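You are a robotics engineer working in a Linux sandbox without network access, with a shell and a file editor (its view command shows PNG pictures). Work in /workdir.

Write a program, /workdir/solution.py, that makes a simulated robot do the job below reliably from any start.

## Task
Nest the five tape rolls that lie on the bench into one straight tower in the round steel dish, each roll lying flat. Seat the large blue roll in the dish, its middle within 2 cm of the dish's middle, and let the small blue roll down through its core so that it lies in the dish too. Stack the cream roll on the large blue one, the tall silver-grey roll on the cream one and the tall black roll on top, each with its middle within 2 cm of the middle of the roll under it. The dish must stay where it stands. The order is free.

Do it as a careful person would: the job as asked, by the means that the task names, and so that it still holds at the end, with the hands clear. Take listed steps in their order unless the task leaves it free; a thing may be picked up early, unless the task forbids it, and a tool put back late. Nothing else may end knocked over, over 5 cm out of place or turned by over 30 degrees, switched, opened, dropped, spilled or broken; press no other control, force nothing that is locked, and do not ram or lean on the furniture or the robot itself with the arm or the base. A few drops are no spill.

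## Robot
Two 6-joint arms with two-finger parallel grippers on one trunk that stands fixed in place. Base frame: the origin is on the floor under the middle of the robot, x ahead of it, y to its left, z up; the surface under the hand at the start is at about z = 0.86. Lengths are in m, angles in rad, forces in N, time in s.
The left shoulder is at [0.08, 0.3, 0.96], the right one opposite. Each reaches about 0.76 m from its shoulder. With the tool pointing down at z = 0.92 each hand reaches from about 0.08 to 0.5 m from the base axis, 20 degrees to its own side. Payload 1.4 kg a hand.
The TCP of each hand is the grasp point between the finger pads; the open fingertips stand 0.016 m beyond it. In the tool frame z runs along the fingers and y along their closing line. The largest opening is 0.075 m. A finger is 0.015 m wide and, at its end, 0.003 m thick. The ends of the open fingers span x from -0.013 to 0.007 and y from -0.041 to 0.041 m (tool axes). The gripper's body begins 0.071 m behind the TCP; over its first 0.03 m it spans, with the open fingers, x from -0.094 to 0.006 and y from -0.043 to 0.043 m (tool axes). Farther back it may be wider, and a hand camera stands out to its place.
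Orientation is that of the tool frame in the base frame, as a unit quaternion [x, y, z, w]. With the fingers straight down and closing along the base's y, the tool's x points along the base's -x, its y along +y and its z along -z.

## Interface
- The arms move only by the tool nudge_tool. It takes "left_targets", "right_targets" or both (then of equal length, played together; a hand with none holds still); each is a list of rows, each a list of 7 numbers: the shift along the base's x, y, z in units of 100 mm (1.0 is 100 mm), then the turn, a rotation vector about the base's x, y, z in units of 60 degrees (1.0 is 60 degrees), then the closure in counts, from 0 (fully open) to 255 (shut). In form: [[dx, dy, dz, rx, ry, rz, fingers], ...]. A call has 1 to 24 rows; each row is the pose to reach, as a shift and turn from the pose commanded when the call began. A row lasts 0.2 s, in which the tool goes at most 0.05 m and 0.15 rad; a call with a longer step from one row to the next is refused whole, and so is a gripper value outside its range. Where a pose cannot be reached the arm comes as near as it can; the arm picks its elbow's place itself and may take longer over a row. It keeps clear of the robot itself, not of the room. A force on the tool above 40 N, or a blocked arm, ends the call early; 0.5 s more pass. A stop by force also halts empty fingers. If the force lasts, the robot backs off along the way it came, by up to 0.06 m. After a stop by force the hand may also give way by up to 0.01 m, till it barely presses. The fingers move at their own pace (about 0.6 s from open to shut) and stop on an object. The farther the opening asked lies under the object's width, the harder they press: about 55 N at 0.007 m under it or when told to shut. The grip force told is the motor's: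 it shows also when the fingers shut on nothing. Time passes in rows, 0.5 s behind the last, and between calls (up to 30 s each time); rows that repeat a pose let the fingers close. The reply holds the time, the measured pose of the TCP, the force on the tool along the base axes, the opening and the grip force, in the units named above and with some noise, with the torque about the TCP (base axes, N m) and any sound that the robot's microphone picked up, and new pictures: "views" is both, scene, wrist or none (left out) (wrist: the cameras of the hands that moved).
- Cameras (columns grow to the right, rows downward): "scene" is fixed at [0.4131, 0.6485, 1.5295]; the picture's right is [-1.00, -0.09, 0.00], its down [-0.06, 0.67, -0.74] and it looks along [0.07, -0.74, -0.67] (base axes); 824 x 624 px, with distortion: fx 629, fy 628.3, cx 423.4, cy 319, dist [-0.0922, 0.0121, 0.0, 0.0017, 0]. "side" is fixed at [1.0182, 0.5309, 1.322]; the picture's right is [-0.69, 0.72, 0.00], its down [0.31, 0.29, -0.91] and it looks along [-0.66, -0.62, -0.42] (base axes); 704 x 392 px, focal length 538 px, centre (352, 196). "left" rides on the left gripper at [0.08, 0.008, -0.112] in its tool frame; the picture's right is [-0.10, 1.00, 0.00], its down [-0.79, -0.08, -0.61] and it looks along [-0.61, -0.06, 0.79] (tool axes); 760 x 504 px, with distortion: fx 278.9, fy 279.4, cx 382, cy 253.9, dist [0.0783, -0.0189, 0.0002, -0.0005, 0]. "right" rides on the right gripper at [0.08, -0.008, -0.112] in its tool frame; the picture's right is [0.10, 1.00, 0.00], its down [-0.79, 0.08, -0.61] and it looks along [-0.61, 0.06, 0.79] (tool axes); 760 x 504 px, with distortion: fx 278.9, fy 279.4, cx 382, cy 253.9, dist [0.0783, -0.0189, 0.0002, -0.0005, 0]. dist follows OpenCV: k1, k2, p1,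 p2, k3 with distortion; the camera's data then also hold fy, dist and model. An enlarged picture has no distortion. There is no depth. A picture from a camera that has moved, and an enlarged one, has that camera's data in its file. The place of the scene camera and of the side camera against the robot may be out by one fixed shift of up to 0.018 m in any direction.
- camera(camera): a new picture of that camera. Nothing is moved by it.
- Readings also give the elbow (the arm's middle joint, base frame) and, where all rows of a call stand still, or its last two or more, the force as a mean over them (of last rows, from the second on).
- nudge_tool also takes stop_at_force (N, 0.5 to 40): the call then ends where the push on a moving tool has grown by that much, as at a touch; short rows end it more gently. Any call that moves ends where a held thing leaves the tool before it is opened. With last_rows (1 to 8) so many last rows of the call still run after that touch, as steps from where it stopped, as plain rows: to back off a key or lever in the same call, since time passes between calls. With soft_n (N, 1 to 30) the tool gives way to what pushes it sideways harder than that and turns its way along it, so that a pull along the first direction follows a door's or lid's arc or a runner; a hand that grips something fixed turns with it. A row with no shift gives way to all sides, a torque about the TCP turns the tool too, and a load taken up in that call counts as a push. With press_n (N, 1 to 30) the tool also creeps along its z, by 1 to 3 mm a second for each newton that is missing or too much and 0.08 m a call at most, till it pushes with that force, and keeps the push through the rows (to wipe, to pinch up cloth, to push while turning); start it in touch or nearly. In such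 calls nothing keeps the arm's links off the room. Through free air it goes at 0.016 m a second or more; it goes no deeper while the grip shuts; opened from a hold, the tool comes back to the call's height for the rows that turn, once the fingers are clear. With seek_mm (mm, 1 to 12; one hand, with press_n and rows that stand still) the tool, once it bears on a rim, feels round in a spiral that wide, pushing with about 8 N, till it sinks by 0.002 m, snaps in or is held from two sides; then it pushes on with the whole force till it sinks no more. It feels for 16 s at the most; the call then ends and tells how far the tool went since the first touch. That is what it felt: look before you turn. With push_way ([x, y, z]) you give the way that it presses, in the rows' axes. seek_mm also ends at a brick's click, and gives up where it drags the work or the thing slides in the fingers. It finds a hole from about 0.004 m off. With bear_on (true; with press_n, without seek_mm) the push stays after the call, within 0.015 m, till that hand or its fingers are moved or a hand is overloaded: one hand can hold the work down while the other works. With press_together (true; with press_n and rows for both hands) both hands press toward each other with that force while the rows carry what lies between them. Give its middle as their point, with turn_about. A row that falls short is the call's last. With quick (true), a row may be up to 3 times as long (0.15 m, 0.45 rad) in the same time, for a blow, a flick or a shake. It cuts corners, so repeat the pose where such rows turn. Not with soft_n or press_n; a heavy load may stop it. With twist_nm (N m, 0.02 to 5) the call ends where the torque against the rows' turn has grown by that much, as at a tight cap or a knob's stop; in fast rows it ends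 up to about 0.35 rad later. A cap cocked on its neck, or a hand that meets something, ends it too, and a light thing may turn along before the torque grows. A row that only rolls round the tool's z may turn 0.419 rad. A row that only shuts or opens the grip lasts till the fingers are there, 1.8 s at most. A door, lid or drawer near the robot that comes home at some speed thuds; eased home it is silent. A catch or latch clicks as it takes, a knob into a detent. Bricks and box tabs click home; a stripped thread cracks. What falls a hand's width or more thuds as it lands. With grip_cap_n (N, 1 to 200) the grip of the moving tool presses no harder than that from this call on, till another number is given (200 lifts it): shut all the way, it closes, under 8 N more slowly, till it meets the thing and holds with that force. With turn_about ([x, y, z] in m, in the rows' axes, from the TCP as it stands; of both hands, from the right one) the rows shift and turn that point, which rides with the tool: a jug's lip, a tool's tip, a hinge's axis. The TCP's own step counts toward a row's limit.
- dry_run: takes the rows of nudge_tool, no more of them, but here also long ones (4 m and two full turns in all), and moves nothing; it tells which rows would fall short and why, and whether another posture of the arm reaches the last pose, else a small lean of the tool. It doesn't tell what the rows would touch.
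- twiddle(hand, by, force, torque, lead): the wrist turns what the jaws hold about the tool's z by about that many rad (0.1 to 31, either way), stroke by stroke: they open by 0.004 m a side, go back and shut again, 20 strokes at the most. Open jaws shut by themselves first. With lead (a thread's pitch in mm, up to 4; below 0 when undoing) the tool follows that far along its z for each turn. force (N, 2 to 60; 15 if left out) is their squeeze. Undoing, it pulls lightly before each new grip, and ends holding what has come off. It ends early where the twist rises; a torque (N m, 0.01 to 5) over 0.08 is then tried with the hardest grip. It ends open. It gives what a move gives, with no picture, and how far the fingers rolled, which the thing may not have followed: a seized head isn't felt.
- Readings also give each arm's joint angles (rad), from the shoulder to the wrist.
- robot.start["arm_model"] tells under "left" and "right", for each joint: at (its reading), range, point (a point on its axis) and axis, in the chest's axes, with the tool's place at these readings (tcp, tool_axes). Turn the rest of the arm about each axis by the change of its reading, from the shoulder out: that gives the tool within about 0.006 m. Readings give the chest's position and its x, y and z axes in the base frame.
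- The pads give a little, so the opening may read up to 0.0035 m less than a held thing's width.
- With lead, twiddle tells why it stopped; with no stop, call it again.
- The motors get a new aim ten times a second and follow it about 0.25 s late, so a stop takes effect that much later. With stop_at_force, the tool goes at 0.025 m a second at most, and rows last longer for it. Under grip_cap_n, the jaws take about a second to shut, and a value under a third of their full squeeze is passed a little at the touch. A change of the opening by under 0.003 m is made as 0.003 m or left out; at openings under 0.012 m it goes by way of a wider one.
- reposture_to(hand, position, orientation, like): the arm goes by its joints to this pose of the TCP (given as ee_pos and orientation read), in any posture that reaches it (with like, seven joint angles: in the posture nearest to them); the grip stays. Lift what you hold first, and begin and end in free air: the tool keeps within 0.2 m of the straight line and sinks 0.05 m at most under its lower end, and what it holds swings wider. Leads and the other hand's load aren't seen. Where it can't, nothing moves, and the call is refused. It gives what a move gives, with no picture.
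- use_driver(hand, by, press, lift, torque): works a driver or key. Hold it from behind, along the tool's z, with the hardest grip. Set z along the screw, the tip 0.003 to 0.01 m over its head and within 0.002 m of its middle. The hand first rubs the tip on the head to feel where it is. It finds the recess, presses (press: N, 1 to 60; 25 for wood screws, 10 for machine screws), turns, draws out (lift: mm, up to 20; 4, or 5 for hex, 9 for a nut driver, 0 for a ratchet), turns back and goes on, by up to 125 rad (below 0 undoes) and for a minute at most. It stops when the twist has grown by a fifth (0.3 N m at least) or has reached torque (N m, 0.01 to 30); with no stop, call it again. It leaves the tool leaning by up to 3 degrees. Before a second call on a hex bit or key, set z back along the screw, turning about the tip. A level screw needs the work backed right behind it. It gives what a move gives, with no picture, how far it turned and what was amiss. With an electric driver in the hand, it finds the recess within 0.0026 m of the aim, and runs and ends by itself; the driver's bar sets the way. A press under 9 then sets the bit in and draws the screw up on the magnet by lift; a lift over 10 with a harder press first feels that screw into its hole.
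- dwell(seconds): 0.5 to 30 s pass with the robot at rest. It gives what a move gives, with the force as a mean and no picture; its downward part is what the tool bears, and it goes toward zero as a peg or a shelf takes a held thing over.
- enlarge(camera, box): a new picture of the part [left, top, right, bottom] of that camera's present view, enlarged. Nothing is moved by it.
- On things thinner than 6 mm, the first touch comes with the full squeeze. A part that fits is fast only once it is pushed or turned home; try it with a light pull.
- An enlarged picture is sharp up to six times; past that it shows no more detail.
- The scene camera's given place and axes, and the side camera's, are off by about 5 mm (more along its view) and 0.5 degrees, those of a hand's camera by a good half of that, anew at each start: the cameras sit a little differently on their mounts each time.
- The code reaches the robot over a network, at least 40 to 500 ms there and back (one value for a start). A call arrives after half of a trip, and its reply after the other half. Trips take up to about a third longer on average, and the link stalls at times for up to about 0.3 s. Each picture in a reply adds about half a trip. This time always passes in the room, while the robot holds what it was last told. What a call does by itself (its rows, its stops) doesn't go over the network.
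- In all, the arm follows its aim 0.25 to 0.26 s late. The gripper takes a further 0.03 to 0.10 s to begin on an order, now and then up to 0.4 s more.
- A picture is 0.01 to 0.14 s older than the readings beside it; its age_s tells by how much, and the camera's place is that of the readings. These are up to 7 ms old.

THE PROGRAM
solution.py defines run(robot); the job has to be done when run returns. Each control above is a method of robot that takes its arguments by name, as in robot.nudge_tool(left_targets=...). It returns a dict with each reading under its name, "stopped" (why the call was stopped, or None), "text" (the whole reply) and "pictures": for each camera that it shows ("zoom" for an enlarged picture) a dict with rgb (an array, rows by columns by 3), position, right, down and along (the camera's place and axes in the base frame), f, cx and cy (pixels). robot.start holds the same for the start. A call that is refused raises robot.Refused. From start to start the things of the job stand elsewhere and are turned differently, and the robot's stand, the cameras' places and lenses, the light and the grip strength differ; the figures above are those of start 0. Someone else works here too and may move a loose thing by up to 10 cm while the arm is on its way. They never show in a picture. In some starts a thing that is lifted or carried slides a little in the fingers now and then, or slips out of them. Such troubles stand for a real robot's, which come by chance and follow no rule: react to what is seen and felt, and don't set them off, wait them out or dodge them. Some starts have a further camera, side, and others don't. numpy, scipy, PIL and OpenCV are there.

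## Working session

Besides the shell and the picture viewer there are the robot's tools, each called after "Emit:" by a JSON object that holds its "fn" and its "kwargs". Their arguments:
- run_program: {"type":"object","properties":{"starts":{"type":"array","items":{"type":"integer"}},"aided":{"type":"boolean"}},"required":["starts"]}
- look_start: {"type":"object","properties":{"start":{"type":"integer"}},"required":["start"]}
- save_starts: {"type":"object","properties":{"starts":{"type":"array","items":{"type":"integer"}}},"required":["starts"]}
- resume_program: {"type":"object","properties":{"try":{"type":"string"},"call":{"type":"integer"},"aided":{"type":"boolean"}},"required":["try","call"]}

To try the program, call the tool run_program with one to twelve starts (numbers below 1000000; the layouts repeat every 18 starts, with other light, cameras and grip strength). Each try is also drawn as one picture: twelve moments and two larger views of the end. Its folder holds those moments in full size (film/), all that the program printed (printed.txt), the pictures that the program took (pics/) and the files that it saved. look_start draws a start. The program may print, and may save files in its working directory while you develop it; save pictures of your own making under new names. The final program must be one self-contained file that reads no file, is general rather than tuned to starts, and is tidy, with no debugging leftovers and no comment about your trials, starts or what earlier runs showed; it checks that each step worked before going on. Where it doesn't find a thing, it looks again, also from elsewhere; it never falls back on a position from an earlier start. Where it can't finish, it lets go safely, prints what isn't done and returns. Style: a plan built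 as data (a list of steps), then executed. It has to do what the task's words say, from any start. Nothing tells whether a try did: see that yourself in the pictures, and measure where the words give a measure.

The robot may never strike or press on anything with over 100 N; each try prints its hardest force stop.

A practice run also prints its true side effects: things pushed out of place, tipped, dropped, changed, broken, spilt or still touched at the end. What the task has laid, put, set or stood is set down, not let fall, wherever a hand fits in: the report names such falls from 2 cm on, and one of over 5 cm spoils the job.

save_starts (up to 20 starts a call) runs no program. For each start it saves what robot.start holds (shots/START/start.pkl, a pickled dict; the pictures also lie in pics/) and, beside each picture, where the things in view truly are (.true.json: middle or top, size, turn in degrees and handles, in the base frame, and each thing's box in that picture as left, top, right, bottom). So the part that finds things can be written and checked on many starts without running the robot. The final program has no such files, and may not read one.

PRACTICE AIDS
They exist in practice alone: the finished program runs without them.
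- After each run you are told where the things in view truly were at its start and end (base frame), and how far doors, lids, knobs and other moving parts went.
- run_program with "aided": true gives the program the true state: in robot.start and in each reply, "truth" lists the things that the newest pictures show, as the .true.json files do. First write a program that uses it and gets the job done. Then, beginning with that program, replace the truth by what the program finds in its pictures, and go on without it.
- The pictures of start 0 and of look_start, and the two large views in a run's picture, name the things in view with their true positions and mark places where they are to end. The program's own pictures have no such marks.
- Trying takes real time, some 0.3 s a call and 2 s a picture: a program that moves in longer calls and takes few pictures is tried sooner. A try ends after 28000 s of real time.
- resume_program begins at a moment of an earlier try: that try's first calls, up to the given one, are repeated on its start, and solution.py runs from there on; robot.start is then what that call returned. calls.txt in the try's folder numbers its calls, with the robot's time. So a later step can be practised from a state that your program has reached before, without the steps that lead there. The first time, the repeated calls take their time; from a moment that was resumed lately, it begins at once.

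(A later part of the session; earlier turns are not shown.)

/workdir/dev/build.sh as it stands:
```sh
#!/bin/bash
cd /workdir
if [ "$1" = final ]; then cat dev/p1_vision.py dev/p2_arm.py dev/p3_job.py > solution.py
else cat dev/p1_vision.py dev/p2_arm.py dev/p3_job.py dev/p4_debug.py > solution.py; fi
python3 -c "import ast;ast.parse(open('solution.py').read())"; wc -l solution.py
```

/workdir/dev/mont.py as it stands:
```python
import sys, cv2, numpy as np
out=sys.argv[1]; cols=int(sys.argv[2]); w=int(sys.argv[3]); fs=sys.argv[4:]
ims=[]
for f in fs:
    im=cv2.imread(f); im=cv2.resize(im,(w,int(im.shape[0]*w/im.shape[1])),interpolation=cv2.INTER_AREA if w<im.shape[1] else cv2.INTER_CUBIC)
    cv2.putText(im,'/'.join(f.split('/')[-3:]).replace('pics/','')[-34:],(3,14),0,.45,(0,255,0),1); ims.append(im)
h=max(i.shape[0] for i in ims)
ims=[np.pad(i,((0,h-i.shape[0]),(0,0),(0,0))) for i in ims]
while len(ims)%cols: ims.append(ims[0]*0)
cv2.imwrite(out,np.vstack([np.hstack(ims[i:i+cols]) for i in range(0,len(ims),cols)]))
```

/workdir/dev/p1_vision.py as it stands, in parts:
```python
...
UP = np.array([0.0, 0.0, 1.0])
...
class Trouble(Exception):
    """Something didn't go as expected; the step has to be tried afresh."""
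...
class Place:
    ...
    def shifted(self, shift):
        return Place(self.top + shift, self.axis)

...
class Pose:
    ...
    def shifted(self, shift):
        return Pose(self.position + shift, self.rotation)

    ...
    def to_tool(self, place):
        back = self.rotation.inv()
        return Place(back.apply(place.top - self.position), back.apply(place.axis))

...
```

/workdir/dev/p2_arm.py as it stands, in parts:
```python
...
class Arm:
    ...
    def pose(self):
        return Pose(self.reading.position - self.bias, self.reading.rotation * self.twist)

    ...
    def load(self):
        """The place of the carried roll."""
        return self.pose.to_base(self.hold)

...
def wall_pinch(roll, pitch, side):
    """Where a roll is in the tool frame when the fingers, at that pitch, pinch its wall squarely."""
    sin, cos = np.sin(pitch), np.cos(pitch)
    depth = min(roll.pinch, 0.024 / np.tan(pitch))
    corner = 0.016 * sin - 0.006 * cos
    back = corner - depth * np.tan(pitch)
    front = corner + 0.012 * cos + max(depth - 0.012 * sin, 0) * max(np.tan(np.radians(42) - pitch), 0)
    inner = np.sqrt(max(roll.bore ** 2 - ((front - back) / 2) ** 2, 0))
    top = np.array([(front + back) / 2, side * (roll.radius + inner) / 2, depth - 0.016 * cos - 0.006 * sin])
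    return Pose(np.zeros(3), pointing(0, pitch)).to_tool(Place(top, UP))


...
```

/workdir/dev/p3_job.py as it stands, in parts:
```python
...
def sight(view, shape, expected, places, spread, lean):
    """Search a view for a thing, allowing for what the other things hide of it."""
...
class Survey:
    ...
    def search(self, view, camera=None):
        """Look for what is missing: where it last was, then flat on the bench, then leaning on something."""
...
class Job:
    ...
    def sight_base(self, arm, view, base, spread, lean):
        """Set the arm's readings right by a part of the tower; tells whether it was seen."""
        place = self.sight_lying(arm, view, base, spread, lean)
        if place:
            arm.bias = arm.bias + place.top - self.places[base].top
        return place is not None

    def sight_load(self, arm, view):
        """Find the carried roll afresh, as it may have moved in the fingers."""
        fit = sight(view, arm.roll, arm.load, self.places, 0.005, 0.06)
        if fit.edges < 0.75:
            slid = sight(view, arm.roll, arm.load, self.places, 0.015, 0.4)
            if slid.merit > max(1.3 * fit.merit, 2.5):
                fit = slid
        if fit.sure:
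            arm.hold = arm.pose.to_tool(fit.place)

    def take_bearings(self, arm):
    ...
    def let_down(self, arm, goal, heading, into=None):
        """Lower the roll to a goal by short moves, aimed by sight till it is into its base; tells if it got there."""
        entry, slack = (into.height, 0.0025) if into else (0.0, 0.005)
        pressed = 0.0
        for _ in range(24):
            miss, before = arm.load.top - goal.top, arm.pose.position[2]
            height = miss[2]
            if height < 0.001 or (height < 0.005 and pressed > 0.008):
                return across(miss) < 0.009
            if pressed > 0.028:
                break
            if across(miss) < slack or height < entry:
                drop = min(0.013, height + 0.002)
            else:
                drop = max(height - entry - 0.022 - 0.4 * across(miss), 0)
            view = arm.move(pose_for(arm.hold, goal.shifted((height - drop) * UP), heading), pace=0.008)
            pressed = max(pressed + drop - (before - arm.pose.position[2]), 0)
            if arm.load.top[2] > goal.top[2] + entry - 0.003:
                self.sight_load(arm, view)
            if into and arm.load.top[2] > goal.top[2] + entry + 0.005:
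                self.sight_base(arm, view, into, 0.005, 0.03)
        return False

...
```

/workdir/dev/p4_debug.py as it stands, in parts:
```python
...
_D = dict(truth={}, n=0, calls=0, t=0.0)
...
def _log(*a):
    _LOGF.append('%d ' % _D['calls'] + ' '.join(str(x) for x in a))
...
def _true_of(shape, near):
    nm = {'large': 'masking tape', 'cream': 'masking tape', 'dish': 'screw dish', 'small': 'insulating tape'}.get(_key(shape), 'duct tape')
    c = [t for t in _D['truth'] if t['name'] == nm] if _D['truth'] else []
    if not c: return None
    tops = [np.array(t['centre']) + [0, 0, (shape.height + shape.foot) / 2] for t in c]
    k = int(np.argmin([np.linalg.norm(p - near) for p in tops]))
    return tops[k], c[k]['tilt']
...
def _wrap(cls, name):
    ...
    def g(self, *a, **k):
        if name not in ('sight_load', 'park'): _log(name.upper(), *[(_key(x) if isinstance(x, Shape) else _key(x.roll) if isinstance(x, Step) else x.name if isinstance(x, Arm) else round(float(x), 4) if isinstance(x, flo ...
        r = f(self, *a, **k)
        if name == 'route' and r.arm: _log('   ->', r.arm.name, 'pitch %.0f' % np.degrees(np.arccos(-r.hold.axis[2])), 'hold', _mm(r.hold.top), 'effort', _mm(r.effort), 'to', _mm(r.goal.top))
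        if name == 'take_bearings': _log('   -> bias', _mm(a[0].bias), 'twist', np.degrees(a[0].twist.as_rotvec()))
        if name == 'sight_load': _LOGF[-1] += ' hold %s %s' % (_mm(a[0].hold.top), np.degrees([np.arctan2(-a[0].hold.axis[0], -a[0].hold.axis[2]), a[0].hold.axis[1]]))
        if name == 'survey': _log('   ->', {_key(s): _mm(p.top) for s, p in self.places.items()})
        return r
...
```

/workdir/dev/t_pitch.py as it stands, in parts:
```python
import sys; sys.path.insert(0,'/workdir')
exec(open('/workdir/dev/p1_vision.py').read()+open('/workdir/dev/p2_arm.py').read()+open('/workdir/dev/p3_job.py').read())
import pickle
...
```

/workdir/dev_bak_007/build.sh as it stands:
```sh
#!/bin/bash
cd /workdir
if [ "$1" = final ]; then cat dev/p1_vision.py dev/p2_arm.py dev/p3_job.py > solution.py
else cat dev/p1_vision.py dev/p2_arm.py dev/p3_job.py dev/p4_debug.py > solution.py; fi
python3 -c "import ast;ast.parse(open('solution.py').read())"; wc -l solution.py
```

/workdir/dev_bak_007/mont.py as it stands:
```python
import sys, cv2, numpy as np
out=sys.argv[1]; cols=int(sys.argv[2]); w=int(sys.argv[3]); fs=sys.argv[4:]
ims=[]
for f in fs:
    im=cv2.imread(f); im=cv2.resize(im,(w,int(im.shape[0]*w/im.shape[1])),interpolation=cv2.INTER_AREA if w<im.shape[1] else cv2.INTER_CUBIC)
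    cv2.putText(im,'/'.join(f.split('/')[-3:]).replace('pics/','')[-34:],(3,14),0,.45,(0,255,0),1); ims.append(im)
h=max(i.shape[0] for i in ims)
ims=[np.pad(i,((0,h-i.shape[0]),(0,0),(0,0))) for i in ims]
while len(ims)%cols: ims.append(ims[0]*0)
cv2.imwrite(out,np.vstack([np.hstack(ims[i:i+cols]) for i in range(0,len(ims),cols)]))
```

```bash
cd /workdir; cat > dev/dig.py <<'E'
"""digest of a run's log: routes, weak fits, release heights, forces"""
import sys,re,glob
for run in sys.argv[1:]:
  for d in sorted(glob.glob('/workdir/runs/'+run)):
    L=open(d+'/log.txt').read().split('\n'); out=[]; F=0; lastT=None; ctx=''; cur=None
    for l in L:
        w=l.split()
        if len(w)<2: continue
        if w[1].isupper(): ctx=w[1]
        if w[1]=='ROUTE': cur=w[2]
        if w[1]=='->' and 'pitch' in l: out.append('\n  %s %s %s%s:'%(w[0],cur,w[2][0],w[4]))
        m=re.search(r' F(\d+) ',l)
        if m and int(m[1])>=16: out.append('F%s@%s'%(m[1],w[0]))
        m=re.search(r'fit#(\d+) (\S+) e(\S+) c(\S+) m(\S+) (OK|NO) d \[(.*?)\]',l)
        if m:
            e,c,mer=map(float,m.group(3,4,5)); dd=[abs(int(x)) for x in m[7].split()]
            if m[6]=='NO' or e<0.72 or mer<1.2 or c<0.35: out.append('%s#%s(%s %s e%.2f c%.1f m%.1f)'%(m[6],m[1],ctx[:4].lower(),m[2],e,c,mer))
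            elif ctx=='LET_DOWN' and max(dd)>4: out.append('jump#%s(%s %s)'%(m[1],m[2],m[7]))
        if w[1]=='LET_DOWN': n0=int(w[0])
        if w[1]=='RELEASE': out.append('[down %d calls]'%(int(w[0])-n0))
        if w[1]=='TRUE': out.append(' '.join(w[2:]))
        if w[1]=='TROUBLE': out.append('!!%s %s'%(w[0],' '.join(w[2:])[:70]))
        if 'Traceback' in l: out.append('!!!!TRACEBACK')
    print(d.split('/')[-1],' '.join(out))
E
python3 - <<'E'
p='/workdir/dev/p4_debug.py'; s=open(p).read()
s=s.replace("        r = f(self, *a, **k)\n","""        if name == 'release' and _D['truth']:
            tr = _true_of(a[0].roll, a[0].load.top)
            if tr: _log('TRUE', 'drop%.0f' % ((tr[0][2] - a[1].top[2]) * 1000), 't%s' % tr[1])
        r = f(self, *a, **k)
""")
open(p,'w').write(s)
E
python3 dev/dig.py '008_*'; awk '$1>=108' runs/008_start4/log.txt | grep -A30 "PUT right black" | cut -c1-170
```

```text
008_start1 
  11 large l30: NO#16(put large e0.00 c0.0 m-0.0) NO#17(put large e0.49 c0.4 m0.3) OK#18(put dish e0.70 c0.9 m1.6) NO#19(let_ large e0.45 c0.2 m0.0) NO#20(let_ large e0.00 c0.0 m-0.0) NO#21(let_ dish e0.67 c1.0 m1.2) NO#22(let_ large e0.00 c0.0 m-0.0) NO#23(let_ large e0.00 c0.0 m-0.0) jump#24(dish -7 -3 3) NO#25(let_ large e0.00 c0.0 m-0.0) NO#26(let_ large e0.48 c1.0 m0.4) NO#28(let_ large e0.00 c0.0 m-0.0) NO#29(let_ large e0.49 c1.0 m0.5) NO#31(let_ large e0.00 c0.0 m-0.0) NO#32(let_ large e0.00 c0.0 m-0.0) NO#34(let_ large e0.00 c0.0 m-0.0) NO#35(let_ large e0.60 c1.0 m1.7) NO#36(let_ large e0.00 c0.0 m-0.0) NO#37(let_ large e0.61 c1.0 m2.5) NO#38(let_ large e0.00 c0.0 m-0.0) NO#39(let_ large e0.66 c1.0 m3.2) NO#40(let_ large e0.00 c0.0 m-0.0) OK#41(let_ large e0.71 c1.0 m4.0) [down 10 calls] 
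  43 small r50: [down 11 calls] 
  77 cream l30: [down 5 calls] 
  98 silve l35: [down 4 calls] OK#106(surv dish* e0.91 c0.8 m1.0) 
  118 black r30: [down 6 calls] OK#121(surv dish* e0.92 c0.8 m1.0) 
  141 black l35: !!152 the left arm was stopped: stopped in row 5 (left hand): the held thing OK#131(surv dish* e0.92 c0.8 m1.1) 
  158 black l35: OK#142(let_ black e0.68 c1.0 m3.2) OK#143(let_ black e0.68 c1.0 m3.1) OK#144(let_ black e0.67 c1.0 m3.0) OK#145(let_ black e0.67 c1.0 m3.0) [down 4 calls] OK#150(surv dish* e0.93 c0.8 m1.1)
008_start14 
  11 large r45: [down 8 calls] 
  41 small r50: OK#35(pick small e0.67 c0.8 m1.7) !!51 the right hand can't reach there with its hold on the small blue roll [down 4 calls] 
  68 small l50: [down 7 calls] 
  96 cream l30: [down 4 calls] 
  116 silve l45: [down 5 calls] 
  138 black r60: [down 5 calls]
008_start4 
  11 large r30: jump#16(dish 3 5 0) [down 7 calls] 
  38 small r30: jump#35(large* -1 -6 -1) [down 6 calls] 
  63 cream l30: [down 5 calls] 
  84 silve l30: [down 4 calls] 
  104 black r35: [down 6 calls]
111 PUT right black
112   move r 4 ask [0 0 15] got [-0 1 12] z932 F4 gap 20.9/255  
113   move r 18 ask [-115 238 121] got [-110 233 130] z1063 F9 gap 20.9/255  
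113   fit#79 black e0.87 c1.0 m5.4 OK d [0 -1 0] ax [ 0.1 -1.6] err [18 17 2] T[488 -4 1066] t1 hold [-12 -46 -2] [34.4  0.3]
113   fit#80 silve e0.89 c0.5 m3.7 OK d [0 3 3] ax [-0.6 -0.1] err [14 12 2] T[437 43 972] t0
113 LET_DOWN right  0.996 
114   move r 12 ask [-57 41 -1] got [-56 43 -9] z1054 F4 gap 20.9/255  
114   fit#81 black e0.84 c1.0 m5.0 OK d [0 1 0] ax [0.9 0.8] err [18 15 -1] T[433 40 1057] t1 hold [-12 -46 -2] [34.4  0.4]
115   move r 5 ask [-1 -2 -13] got [-2 -2 -15] z1039 F6 gap 20.9/255  
115   fit#82 black e0.86 c1.0 m5.4 OK d [-0 -1 0] ax [0.2 0.4] err [18 15 -0] T[431 37 1042] t1 hold [-12 -46 -2] [34.3  0.4]
116   move r 5 ask [1 0 -13] got [1 -0 -13] z1026 F6 gap 20.9/255  
116   fit#83 black e0.89 c1.0 m5.7 OK d [0 0 0] ax [-0.2  0.1] err [18 14 0] T[432 38 1028] t1 hold [-12 -46 -2] [34.3  0.5]
117   move r 5 ask [0 0 -11] got [0 -0 -8] z1018 F4 gap 20.9/255  
117   fit#84 black e0.88 c1.0 m5.5 OK d [-0 -0 0] ax [-0.3 -0.3] err [18 14 -1] T[431 38 1021] t1 hold [-12 -46 -2] [34.4  0.5]
118   move r 4 ask [1 0 -3] got [0 0 -0] z1018 F2 gap 20.9/255  
118   fit#85 black e0.88 c1.0 m5.6 OK d [0 0 -0] ax [-0.5 -0.4] err [19 14 -1] T[431 38 1021] t1 hold [-12 -46 -2] [34.3  0.5]
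119   move r 4 ask [0 -0 -3] got [-1 -1 -0] z1017 F6 gap 20.9/255  
119   fit#86 black e0.89 c1.0 m5.6 OK d [-0 -0 -0] ax [ 0.1 -0.3] err [18 13 -1] T[430 38 1021] t0 hold [-12 -46 -2] [34.4  0.4]
119 RELEASE right  0.014
120   move r 5 ask [0 0 0] got [2 2 4] z1022 F5 gap 34.9/136  
121   move r 10 ask [0 0 53] got [3 2 61] z1083 F8 gap 34.9/136  
121 CLEAR_HANDS
122   move r 24 ask [-160 -374 -107] got [-157 -372 -108] z975 F2 gap 34.9/136  
123   move r 1 ask [0 0 0] got [0 -0 0] z975 F3 gap 34.9/136  
123 SURVEY
125   fit#87 dish* e0.93 c0.5 m1.2 OK d [1 -0 -0] ax [0. 0.] err [16 9 -0] T[440 50 902] t0
126   fit#88 black e0.95 c1.0 m8.4 OK d [-5 -5 2] ax [-0.3 -0.1] err [14 9 1] T[430 38 1020] t0
126    -> {'dish': '[455 59 902]', 'black': '[442 47 1019]', 'small': '[454 59 892]', 'cream': '[452 53 923]', 'silve': '[450 52 971]', 'large': '[455 56 898]'}
```

```bash
cd /workdir; awk '$1>=19 && $1<=33' runs/008_start1/log.txt | grep -v "NO d \[0 0 0\]" | cut -c1-175; python3 dev/mont.py /tmp/m.png 3 600 runs/008_start1/fits/0{15,17,19,26,35,41}.jpg
```

```text
19   move l 4 ask [-0 -2 6] got [-1 -0 -0] z874 F5 gap 38.0/126  
19   fit#13 large e0.80 c0.9 m4.2 OK d [-0 -1 0] ax [ 0.1 -0. ] err [8 4 1] T[477 -72 884] t0
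20   move l 4 ask [0 -3 6] got [0 -2 1] z875 F1 gap 38.0/126  
20   fit#14 large e0.77 c0.9 m4.0 OK d [-1 -1 0] ax [-0.1  0.1] err [7 3 1] T[477 -72 884] t0
21   move l 5 ask [0 0 0] got [-1 0 1] z876 F2 gap 18.6/255  
22   move l 7 ask [0 0 40] got [-2 2 30] z907 F3 gap 18.6/255  
22   fit#15 large e0.85 c0.9 m4.5 OK d [2 2 0] ax [ 1.2 -0.7] err [8 2 1] T[476 -68 914] t1 hold [-7 -45 -0] [29.6  0.1]
22 PUT left large
23   move l 13 ask [15 164 51] got [15 162 55] z962 F3 gap 15.4/255  
23   fit#17 large e0.49 c0.4 m0.3 NO d [7 -2 -21] ax [  7.8 -18.1] err [17 -5 2] T[495 98 948] t10 hold [-7 -45 -0] [29.6  0.1]
23   fit#18 dish e0.70 c0.9 m1.6 OK d [4 9 -5] ax [-1.4 -0. ] err [10 0 -5] T[518 163 902] t0
23 LET_DOWN left  -0.3058 dish
24   move l 12 ask [20 66 0] got [19 64 2] z963 F3 gap 15.4/255  
24   fit#19 large e0.45 c0.2 m0.0 NO d [5 4 6] ax [ 0.5 -4.2] err [13 -11 34] T[515 164 950] t10
24   fit#21 dish e0.67 c1.0 m1.2 NO d [-6 -3 3] ax [1.  0.6] err [-1 -12 3] T[518 163 902] t0
25   move l 5 ask [1 2 -13] got [1 2 -11] z952 F5 gap 15.4/255  
25   fit#24 dish e0.74 c1.0 m1.7 OK d [-7 -3 3] ax [1.2 0.7] err [-1 -12 3] T[518 163 902] t0
26   move l 5 ask [-6 -2 -14] got [-4 0 -11] z942 F4 gap 15.4/255  
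26   fit#26 large e0.48 c1.0 m0.4 NO d [6 -13 -9] ax [  7.9 -12.6] err [18 -27 17] T[512 167 928] t10 hold [-7 -45 -0] [29.6  0.1]
26   fit#27 dish e0.76 c1.0 m1.8 OK d [-0 -0 0] ax [-0.2  0.4] err [5 -9 0] T[518 163 902] t0
27   move l 5 ask [-2 -1 -14] got [-2 -1 -10] z932 F1 gap 15.4/255  
27   fit#29 large e0.49 c1.0 m0.5 NO d [3 -3 -20] ax [  8.3 -19.4] err [15 -17 6] T[510 166 918] t10 hold [-7 -45 -0] [29.6  0.1]
27   fit#30 dish e0.78 c1.0 m1.6 OK d [0 -0 0] ax [0.1 0.3] err [6 -10 0] T[518 163 902] t0
28   move l 5 ask [1 -1 -13] got [1 -1 -9] z922 F1 gap 15.4/255  
28   fit#33 dish e0.81 c0.8 m1.5 OK d [0 0 -1] ax [ 0.  -0.1] err [6 -9 -1] T[518 163 902] t0
29   move l 5 ask [0 1 -13] got [2 -1 -7] z915 F2 gap 15.1/255  
29   fit#35 large e0.60 c1.0 m1.7 NO d [17 -11 -13] ax [  5.4 -15.2] err [30 -24 10] T[512 163 906] t7 hold [-7 -45 -0] [29.6  0.1]
30   move l 4 ask [-2 1 0] got [1 0 -2] z914 F4 gap 15.1/255  
30   fit#37 large e0.61 c1.0 m2.5 NO d [-13 10 -17] ax [ 1.1 -6.3] err [1 -2 6] T[512 163 904] t5 hold [-7 -45 -0] [29.6  0.1]
31   move l 4 ask [-3 1 1] got [-0 -1 0] z914 F1 gap 15.1/255  
31   fit#39 large e0.66 c1.0 m3.2 NO d [-12 9 -18] ax [ 0.6 -7.6] err [1 -4 5] T[512 163 904] t5 hold [-7 -45 -0] [29.6  0.1]
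32   move l 4 ask [-2 2 0] got [-1 1 -0] z913 F1 gap 15.1/255  
32   fit#41 large e0.71 c1.0 m4.0 OK d [-10 6 -20] ax [ 0.1 -6. ] err [4 -7 3] T[511 163 904] t5 hold [12 -42 12] [31.7 -5.9]
33   move l 6 ask [8 -4 -16] got [3 -0 -10] z904 F4 gap 15.1/255  
33 RELEASE left  0.007
```

View /tmp/m.png

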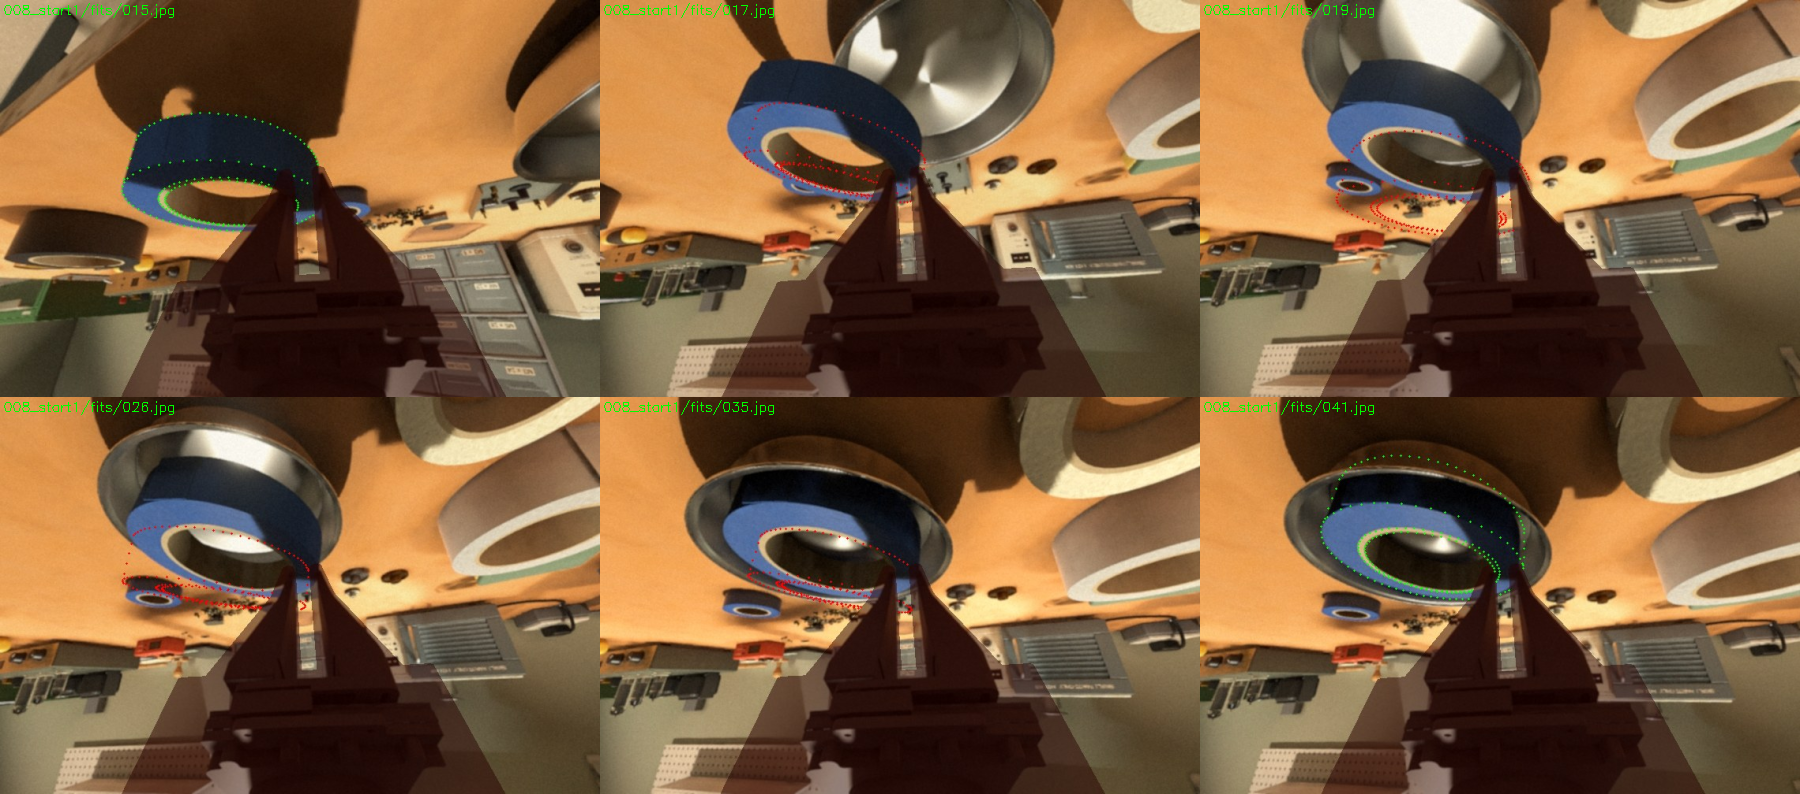

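```bash
cd /workdir; awk '($1>=149 && $1<=158) || ($1>=168 && $1<=174)' runs/008_start1/log.txt | grep -v "NO d \[0 0 0\]" | cut -c1-175; awk '($1>=49 && $1<=51)' runs/008_start14/log.txt | cut -c1-175;  python3 dev/mont.py /tmp/m.png 3 600 runs/008_start1/fits/{139,142,145}.jpg runs/008_start14/fits/0{35,36,37}.jpg
```

```text
149   move l 4 ask [1 -2 6] got [-0 -1 1] z889 F3 gap 38.9/121  
149   fit#129 black e0.77 c1.0 m4.2 OK d [-1 -1 0] ax [-0.1 -0. ] err [7 -4 0] T[473 -72 908] t0
150   move l 5 ask [0 0 0] got [0 0 0] z889 F1 gap 20.6/255  
151   move l 7 ask [0 0 40] got [-5 4 27] z917 F4 gap 20.6/255  
151   fit#130 black e0.77 c1.0 m3.9 OK d [1 2 1] ax [ 2.2 -0.9] err [9 -4 1] T[468 -66 935] t2 hold [-9 -45 -9] [34.4  0.4]
151 PUT left black
152   move l 14 ask [8 167 123] got [10 56 88] z1005 F1 gap 0.0/255 stopped in row 5 (left hand): the held thing left the tool; the commanded pose is now the measured one stop
152 TROUBLE the left arm was stopped: stopped in row 5 (left hand): the held thing left the tool; the commanded pose is now the measured one
152 CLEAR_HANDS
153   move l 5 ask [0 0 0] got [-0 -0 0] z1005 F1 gap 11.9/214  
154   move l 24 ask [-264 279 -42] got [-260 279 -41] z964 F3 gap 11.9/214  
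154 SURVEY
156   fit#131 dish* e0.92 c0.8 m1.1 OK d [-2 4 -2] ax [0.  0.1] err [4 -6 -2] T[518 163 902] t0
157   fit#132 silve e0.94 c1.0 m7.5 OK d [1 -2 1] ax [-0.1  0.3] err [6 -9 0] T[515 154 972] t0
158   fit#133 black e0.94 c1.0 m7.9 OK d [10 -26 -0] ax [0.  0.3] err [3 -8 -0] T[498 -36 908] t0
158    -> {'dish': '[524 154 902]', 'silve': '[520 146 971]', 'small': '[516 154 892]', 'cream': '[525 148 923]', 'large': '[521 150 898]', 'black': '[502 -44 908]'}
158 ROUTE black 
158    -> left pitch 35 hold [-5 46 -4] effort [2] to [520 146 1019]
158 PICK left black 
168   move l 5 ask [4 -2 21] got [8 -7 52] z1014 F9 gap 20.3/255  
169   move l 16 ask [49 224 28] got [49 221 21] z1035 F9 gap 20.3/255  
169   fit#139 black e0.73 c1.0 m3.7 OK d [-1 0 0] ax [ 0.5 -0.4] err [11 -7 -0] T[527 207 1053] t1
169   fit#140 black e0.72 c1.0 m3.7 OK d [-1 0 0] ax [ 0.5 -0.4] err [11 -7 -0] T[527 207 1053] t1 hold [-8 48 -7] [34.9 -0.2]
169   fit#141 silve e0.86 c0.8 m3.8 OK d [5 7 0] ax [ 0.4 -1.5] err [6 -4 -1] T[518 158 972] t0
169 LET_DOWN left  -0.3224 
170   move l 10 ask [-12 -49 -1] got [-12 -46 1] z1037 F10 gap 20.3/255  
170   fit#142 black e0.68 c1.0 m3.2 OK d [1 0 -1] ax [-0.1  0.3] err [7 -12 -1] T[514 162 1054] t1
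170   fit#143 black e0.68 c1.0 m3.1 OK d [1 0 -1] ax [-0.1  0.3] err [7 -12 -1] T[514 162 1054] t1 hold [-9 48 -6] [34.7 -0.2]
171   move l 5 ask [-1 -3 -13] got [-1 -4 -16] z1021 F4 gap 20.3/255  
171   fit#144 black e0.67 c1.0 m3.0 OK d [-1 -1 0] ax [ 0.4 -0.3] err [5 -12 -0] T[514 158 1038] t1
171   fit#145 black e0.67 c1.0 m3.0 OK d [-1 -1 0] ax [ 0.4 -0.3] err [5 -12 -0] T[514 158 1038] t1 hold [-8 47 -6] [34.7 -0.2]
172   move l 5 ask [1 1 -13] got [1 -0 -17] z1004 F5 gap 20.3/255  
172   fit#146 black e0.74 c1.0 m3.9 OK d [0 0 -0] ax [ 0.7 -0.4] err [5 -12 -1] T[515 157 1022] t2
172   fit#147 black e0.74 c1.0 m3.9 OK d [0 0 -0] ax [ 0.7 -0.4] err [5 -12 -1] T[515 157 1022] t2 hold [-8 48 -6] [34.8 -0.2]
173   move l 4 ask [-0 1 -4] got [1 0 -2] z1002 F6 gap 20.3/255  
173   fit#148 black e0.73 c1.0 m3.7 OK d [-0 -0 0] ax [-0.5  0.1] err [5 -11 -1] T[516 157 1020] t0
173   fit#149 black e0.73 c1.0 m3.7 OK d [-0 -0 -0] ax [-0.6  0.1] err [5 -11 -1] T[516 157 1020] t0 hold [-8 48 -6] [34.7 -0.1]
173 RELEASE left  0.014
174   move l 5 ask [0 0 0] got [2 -1 6] z1008 F5 gap 34.2/138  
49   move r 4 ask [2 2 3] got [0 0 -0] z874 F4 gap 33.8/140  
49   fit#34 small e0.79 c1.0 m2.2 OK d [-0 0 -0] ax [0. 0.] err [0 -9 0] T[695 -155 878] t0
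50   move r 5 ask [0 0 0] got [0 0 0] z875 F6 gap 19.2/255  
51   move r 7 ask [0 0 40] got [-2 -0 26] z901 F4 gap 16.1/255  
51   fit#35 small e0.67 c0.8 m1.7 OK d [2 -1 -2] ax [-7.3  0.7] err [-1 -8 0] T[696 -158 902] t11
51   fit#36 small e0.84 c0.9 m3.3 OK d [1 -2 -1] ax [-10.8   1.9] err [-2 -9 1] T[696 -158 902] t11 hold [-4 22 7] [37.3  1. ]
51 PUT right small
51 TROUBLE the right hand can't reach there with its hold on the small blue roll
51 CLEAR_HANDS
51 PUT_DOWN right 
```

View /tmp/m.png

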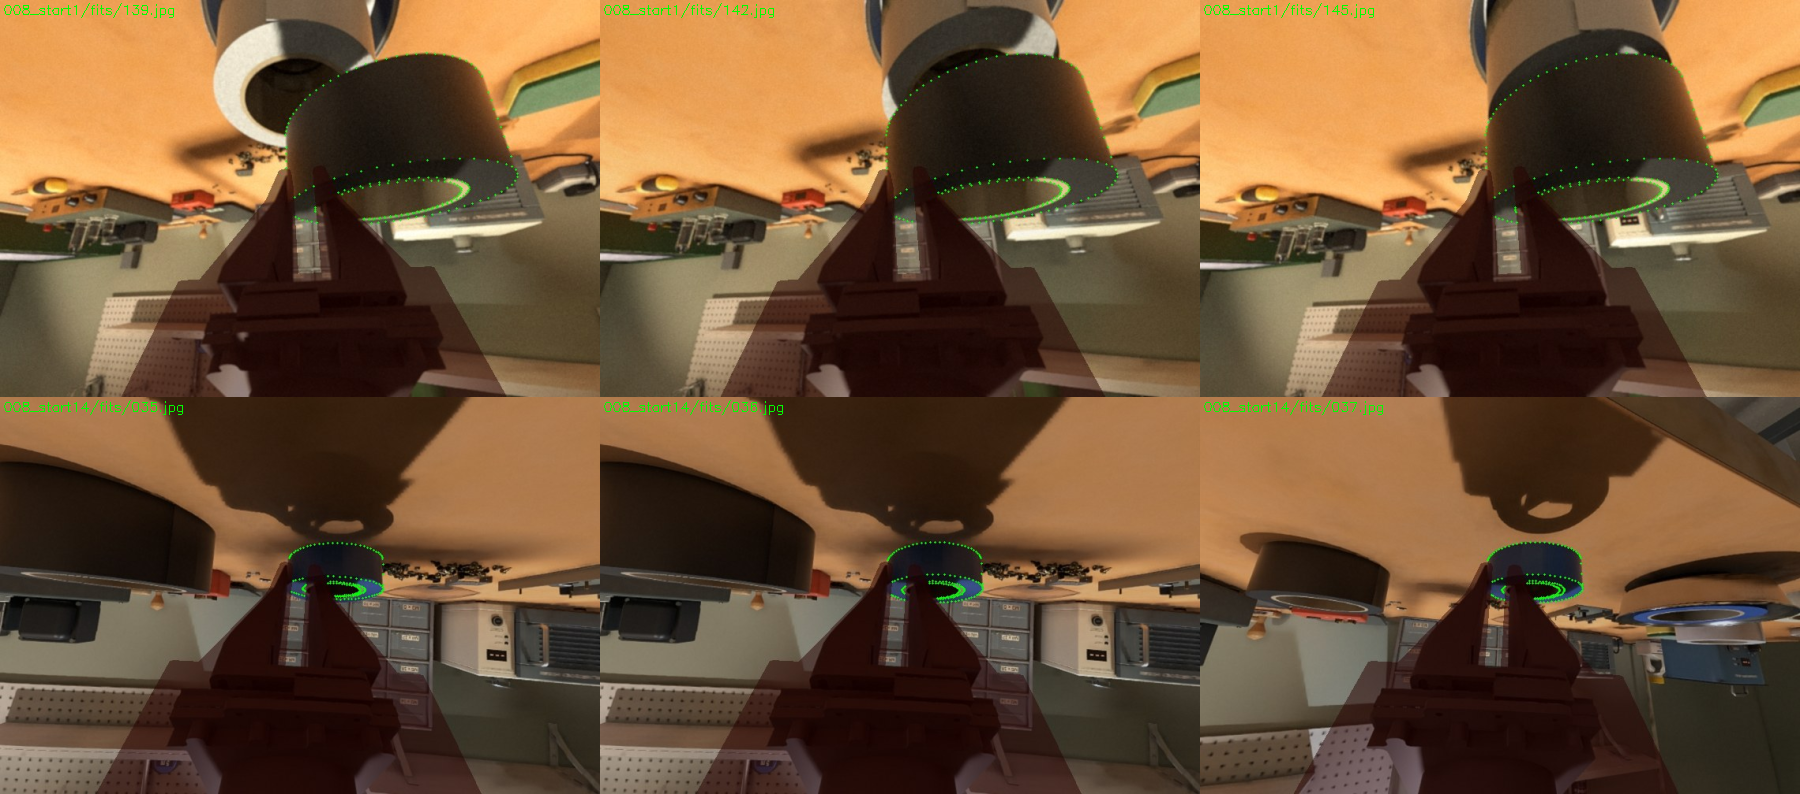

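```bash
cd /workdir; python3 - <<'E'
p='/workdir/dev/p3_job.py'; s=open(p).read()
s=s.replace('''        """Find the carried roll afresh, as it may have moved in the fingers."""
        fit = sight(view, arm.roll, arm.load, self.places, 0.005, 0.06)
        if fit.edges < 0.75:
            slid = sight(view, arm.roll, arm.load, self.places, 0.015, 0.4)
            if slid.merit > max(1.3 * fit.merit, 2.5):
                fit = slid
        if fit.sure:
            arm.hold = arm.pose.to_tool(fit.place)
''','''        """Find the carried roll afresh, as it may have slid in the fingers; tells whether its place is known."""
        fit = sight(view, arm.roll, arm.load, self.places, 0.005, 0.06)
        if fit.edges < 0.75:
            slid = sight(view, arm.roll, arm.load.shifted(-0.01 * UP), self.places, 0.025, 0.35)
            if slid.merit > max(1.3 * fit.merit, 2):
                fit = slid
        if fit.sure:
            arm.hold = arm.pose.to_tool(fit.place)
        return fit.edges > 0.58
''')
s=s.replace('''            self.sight_load(arm, view)
            if not self.sight_base(arm, view, step.base, 0.02, 0.06):
''','''            if not self.sight_load(arm, view):
                raise Trouble(f"the {step.roll.name} has slid out of sight")
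            if not self.sight_base(arm, view, step.base, 0.02, 0.06):
''')
open(p,'w').write(s)
p='/workdir/dev/p2_arm.py'; s=open(p).read()
s=s.replace("depth = min(roll.pinch, 0.024 / np.tan(pitch))","depth = min(roll.pinch, 0.62 * roll.bore / np.tan(pitch))")
open(p,'w').write(s)
E
dev/build.sh
```

```text
1159 solution.py
```

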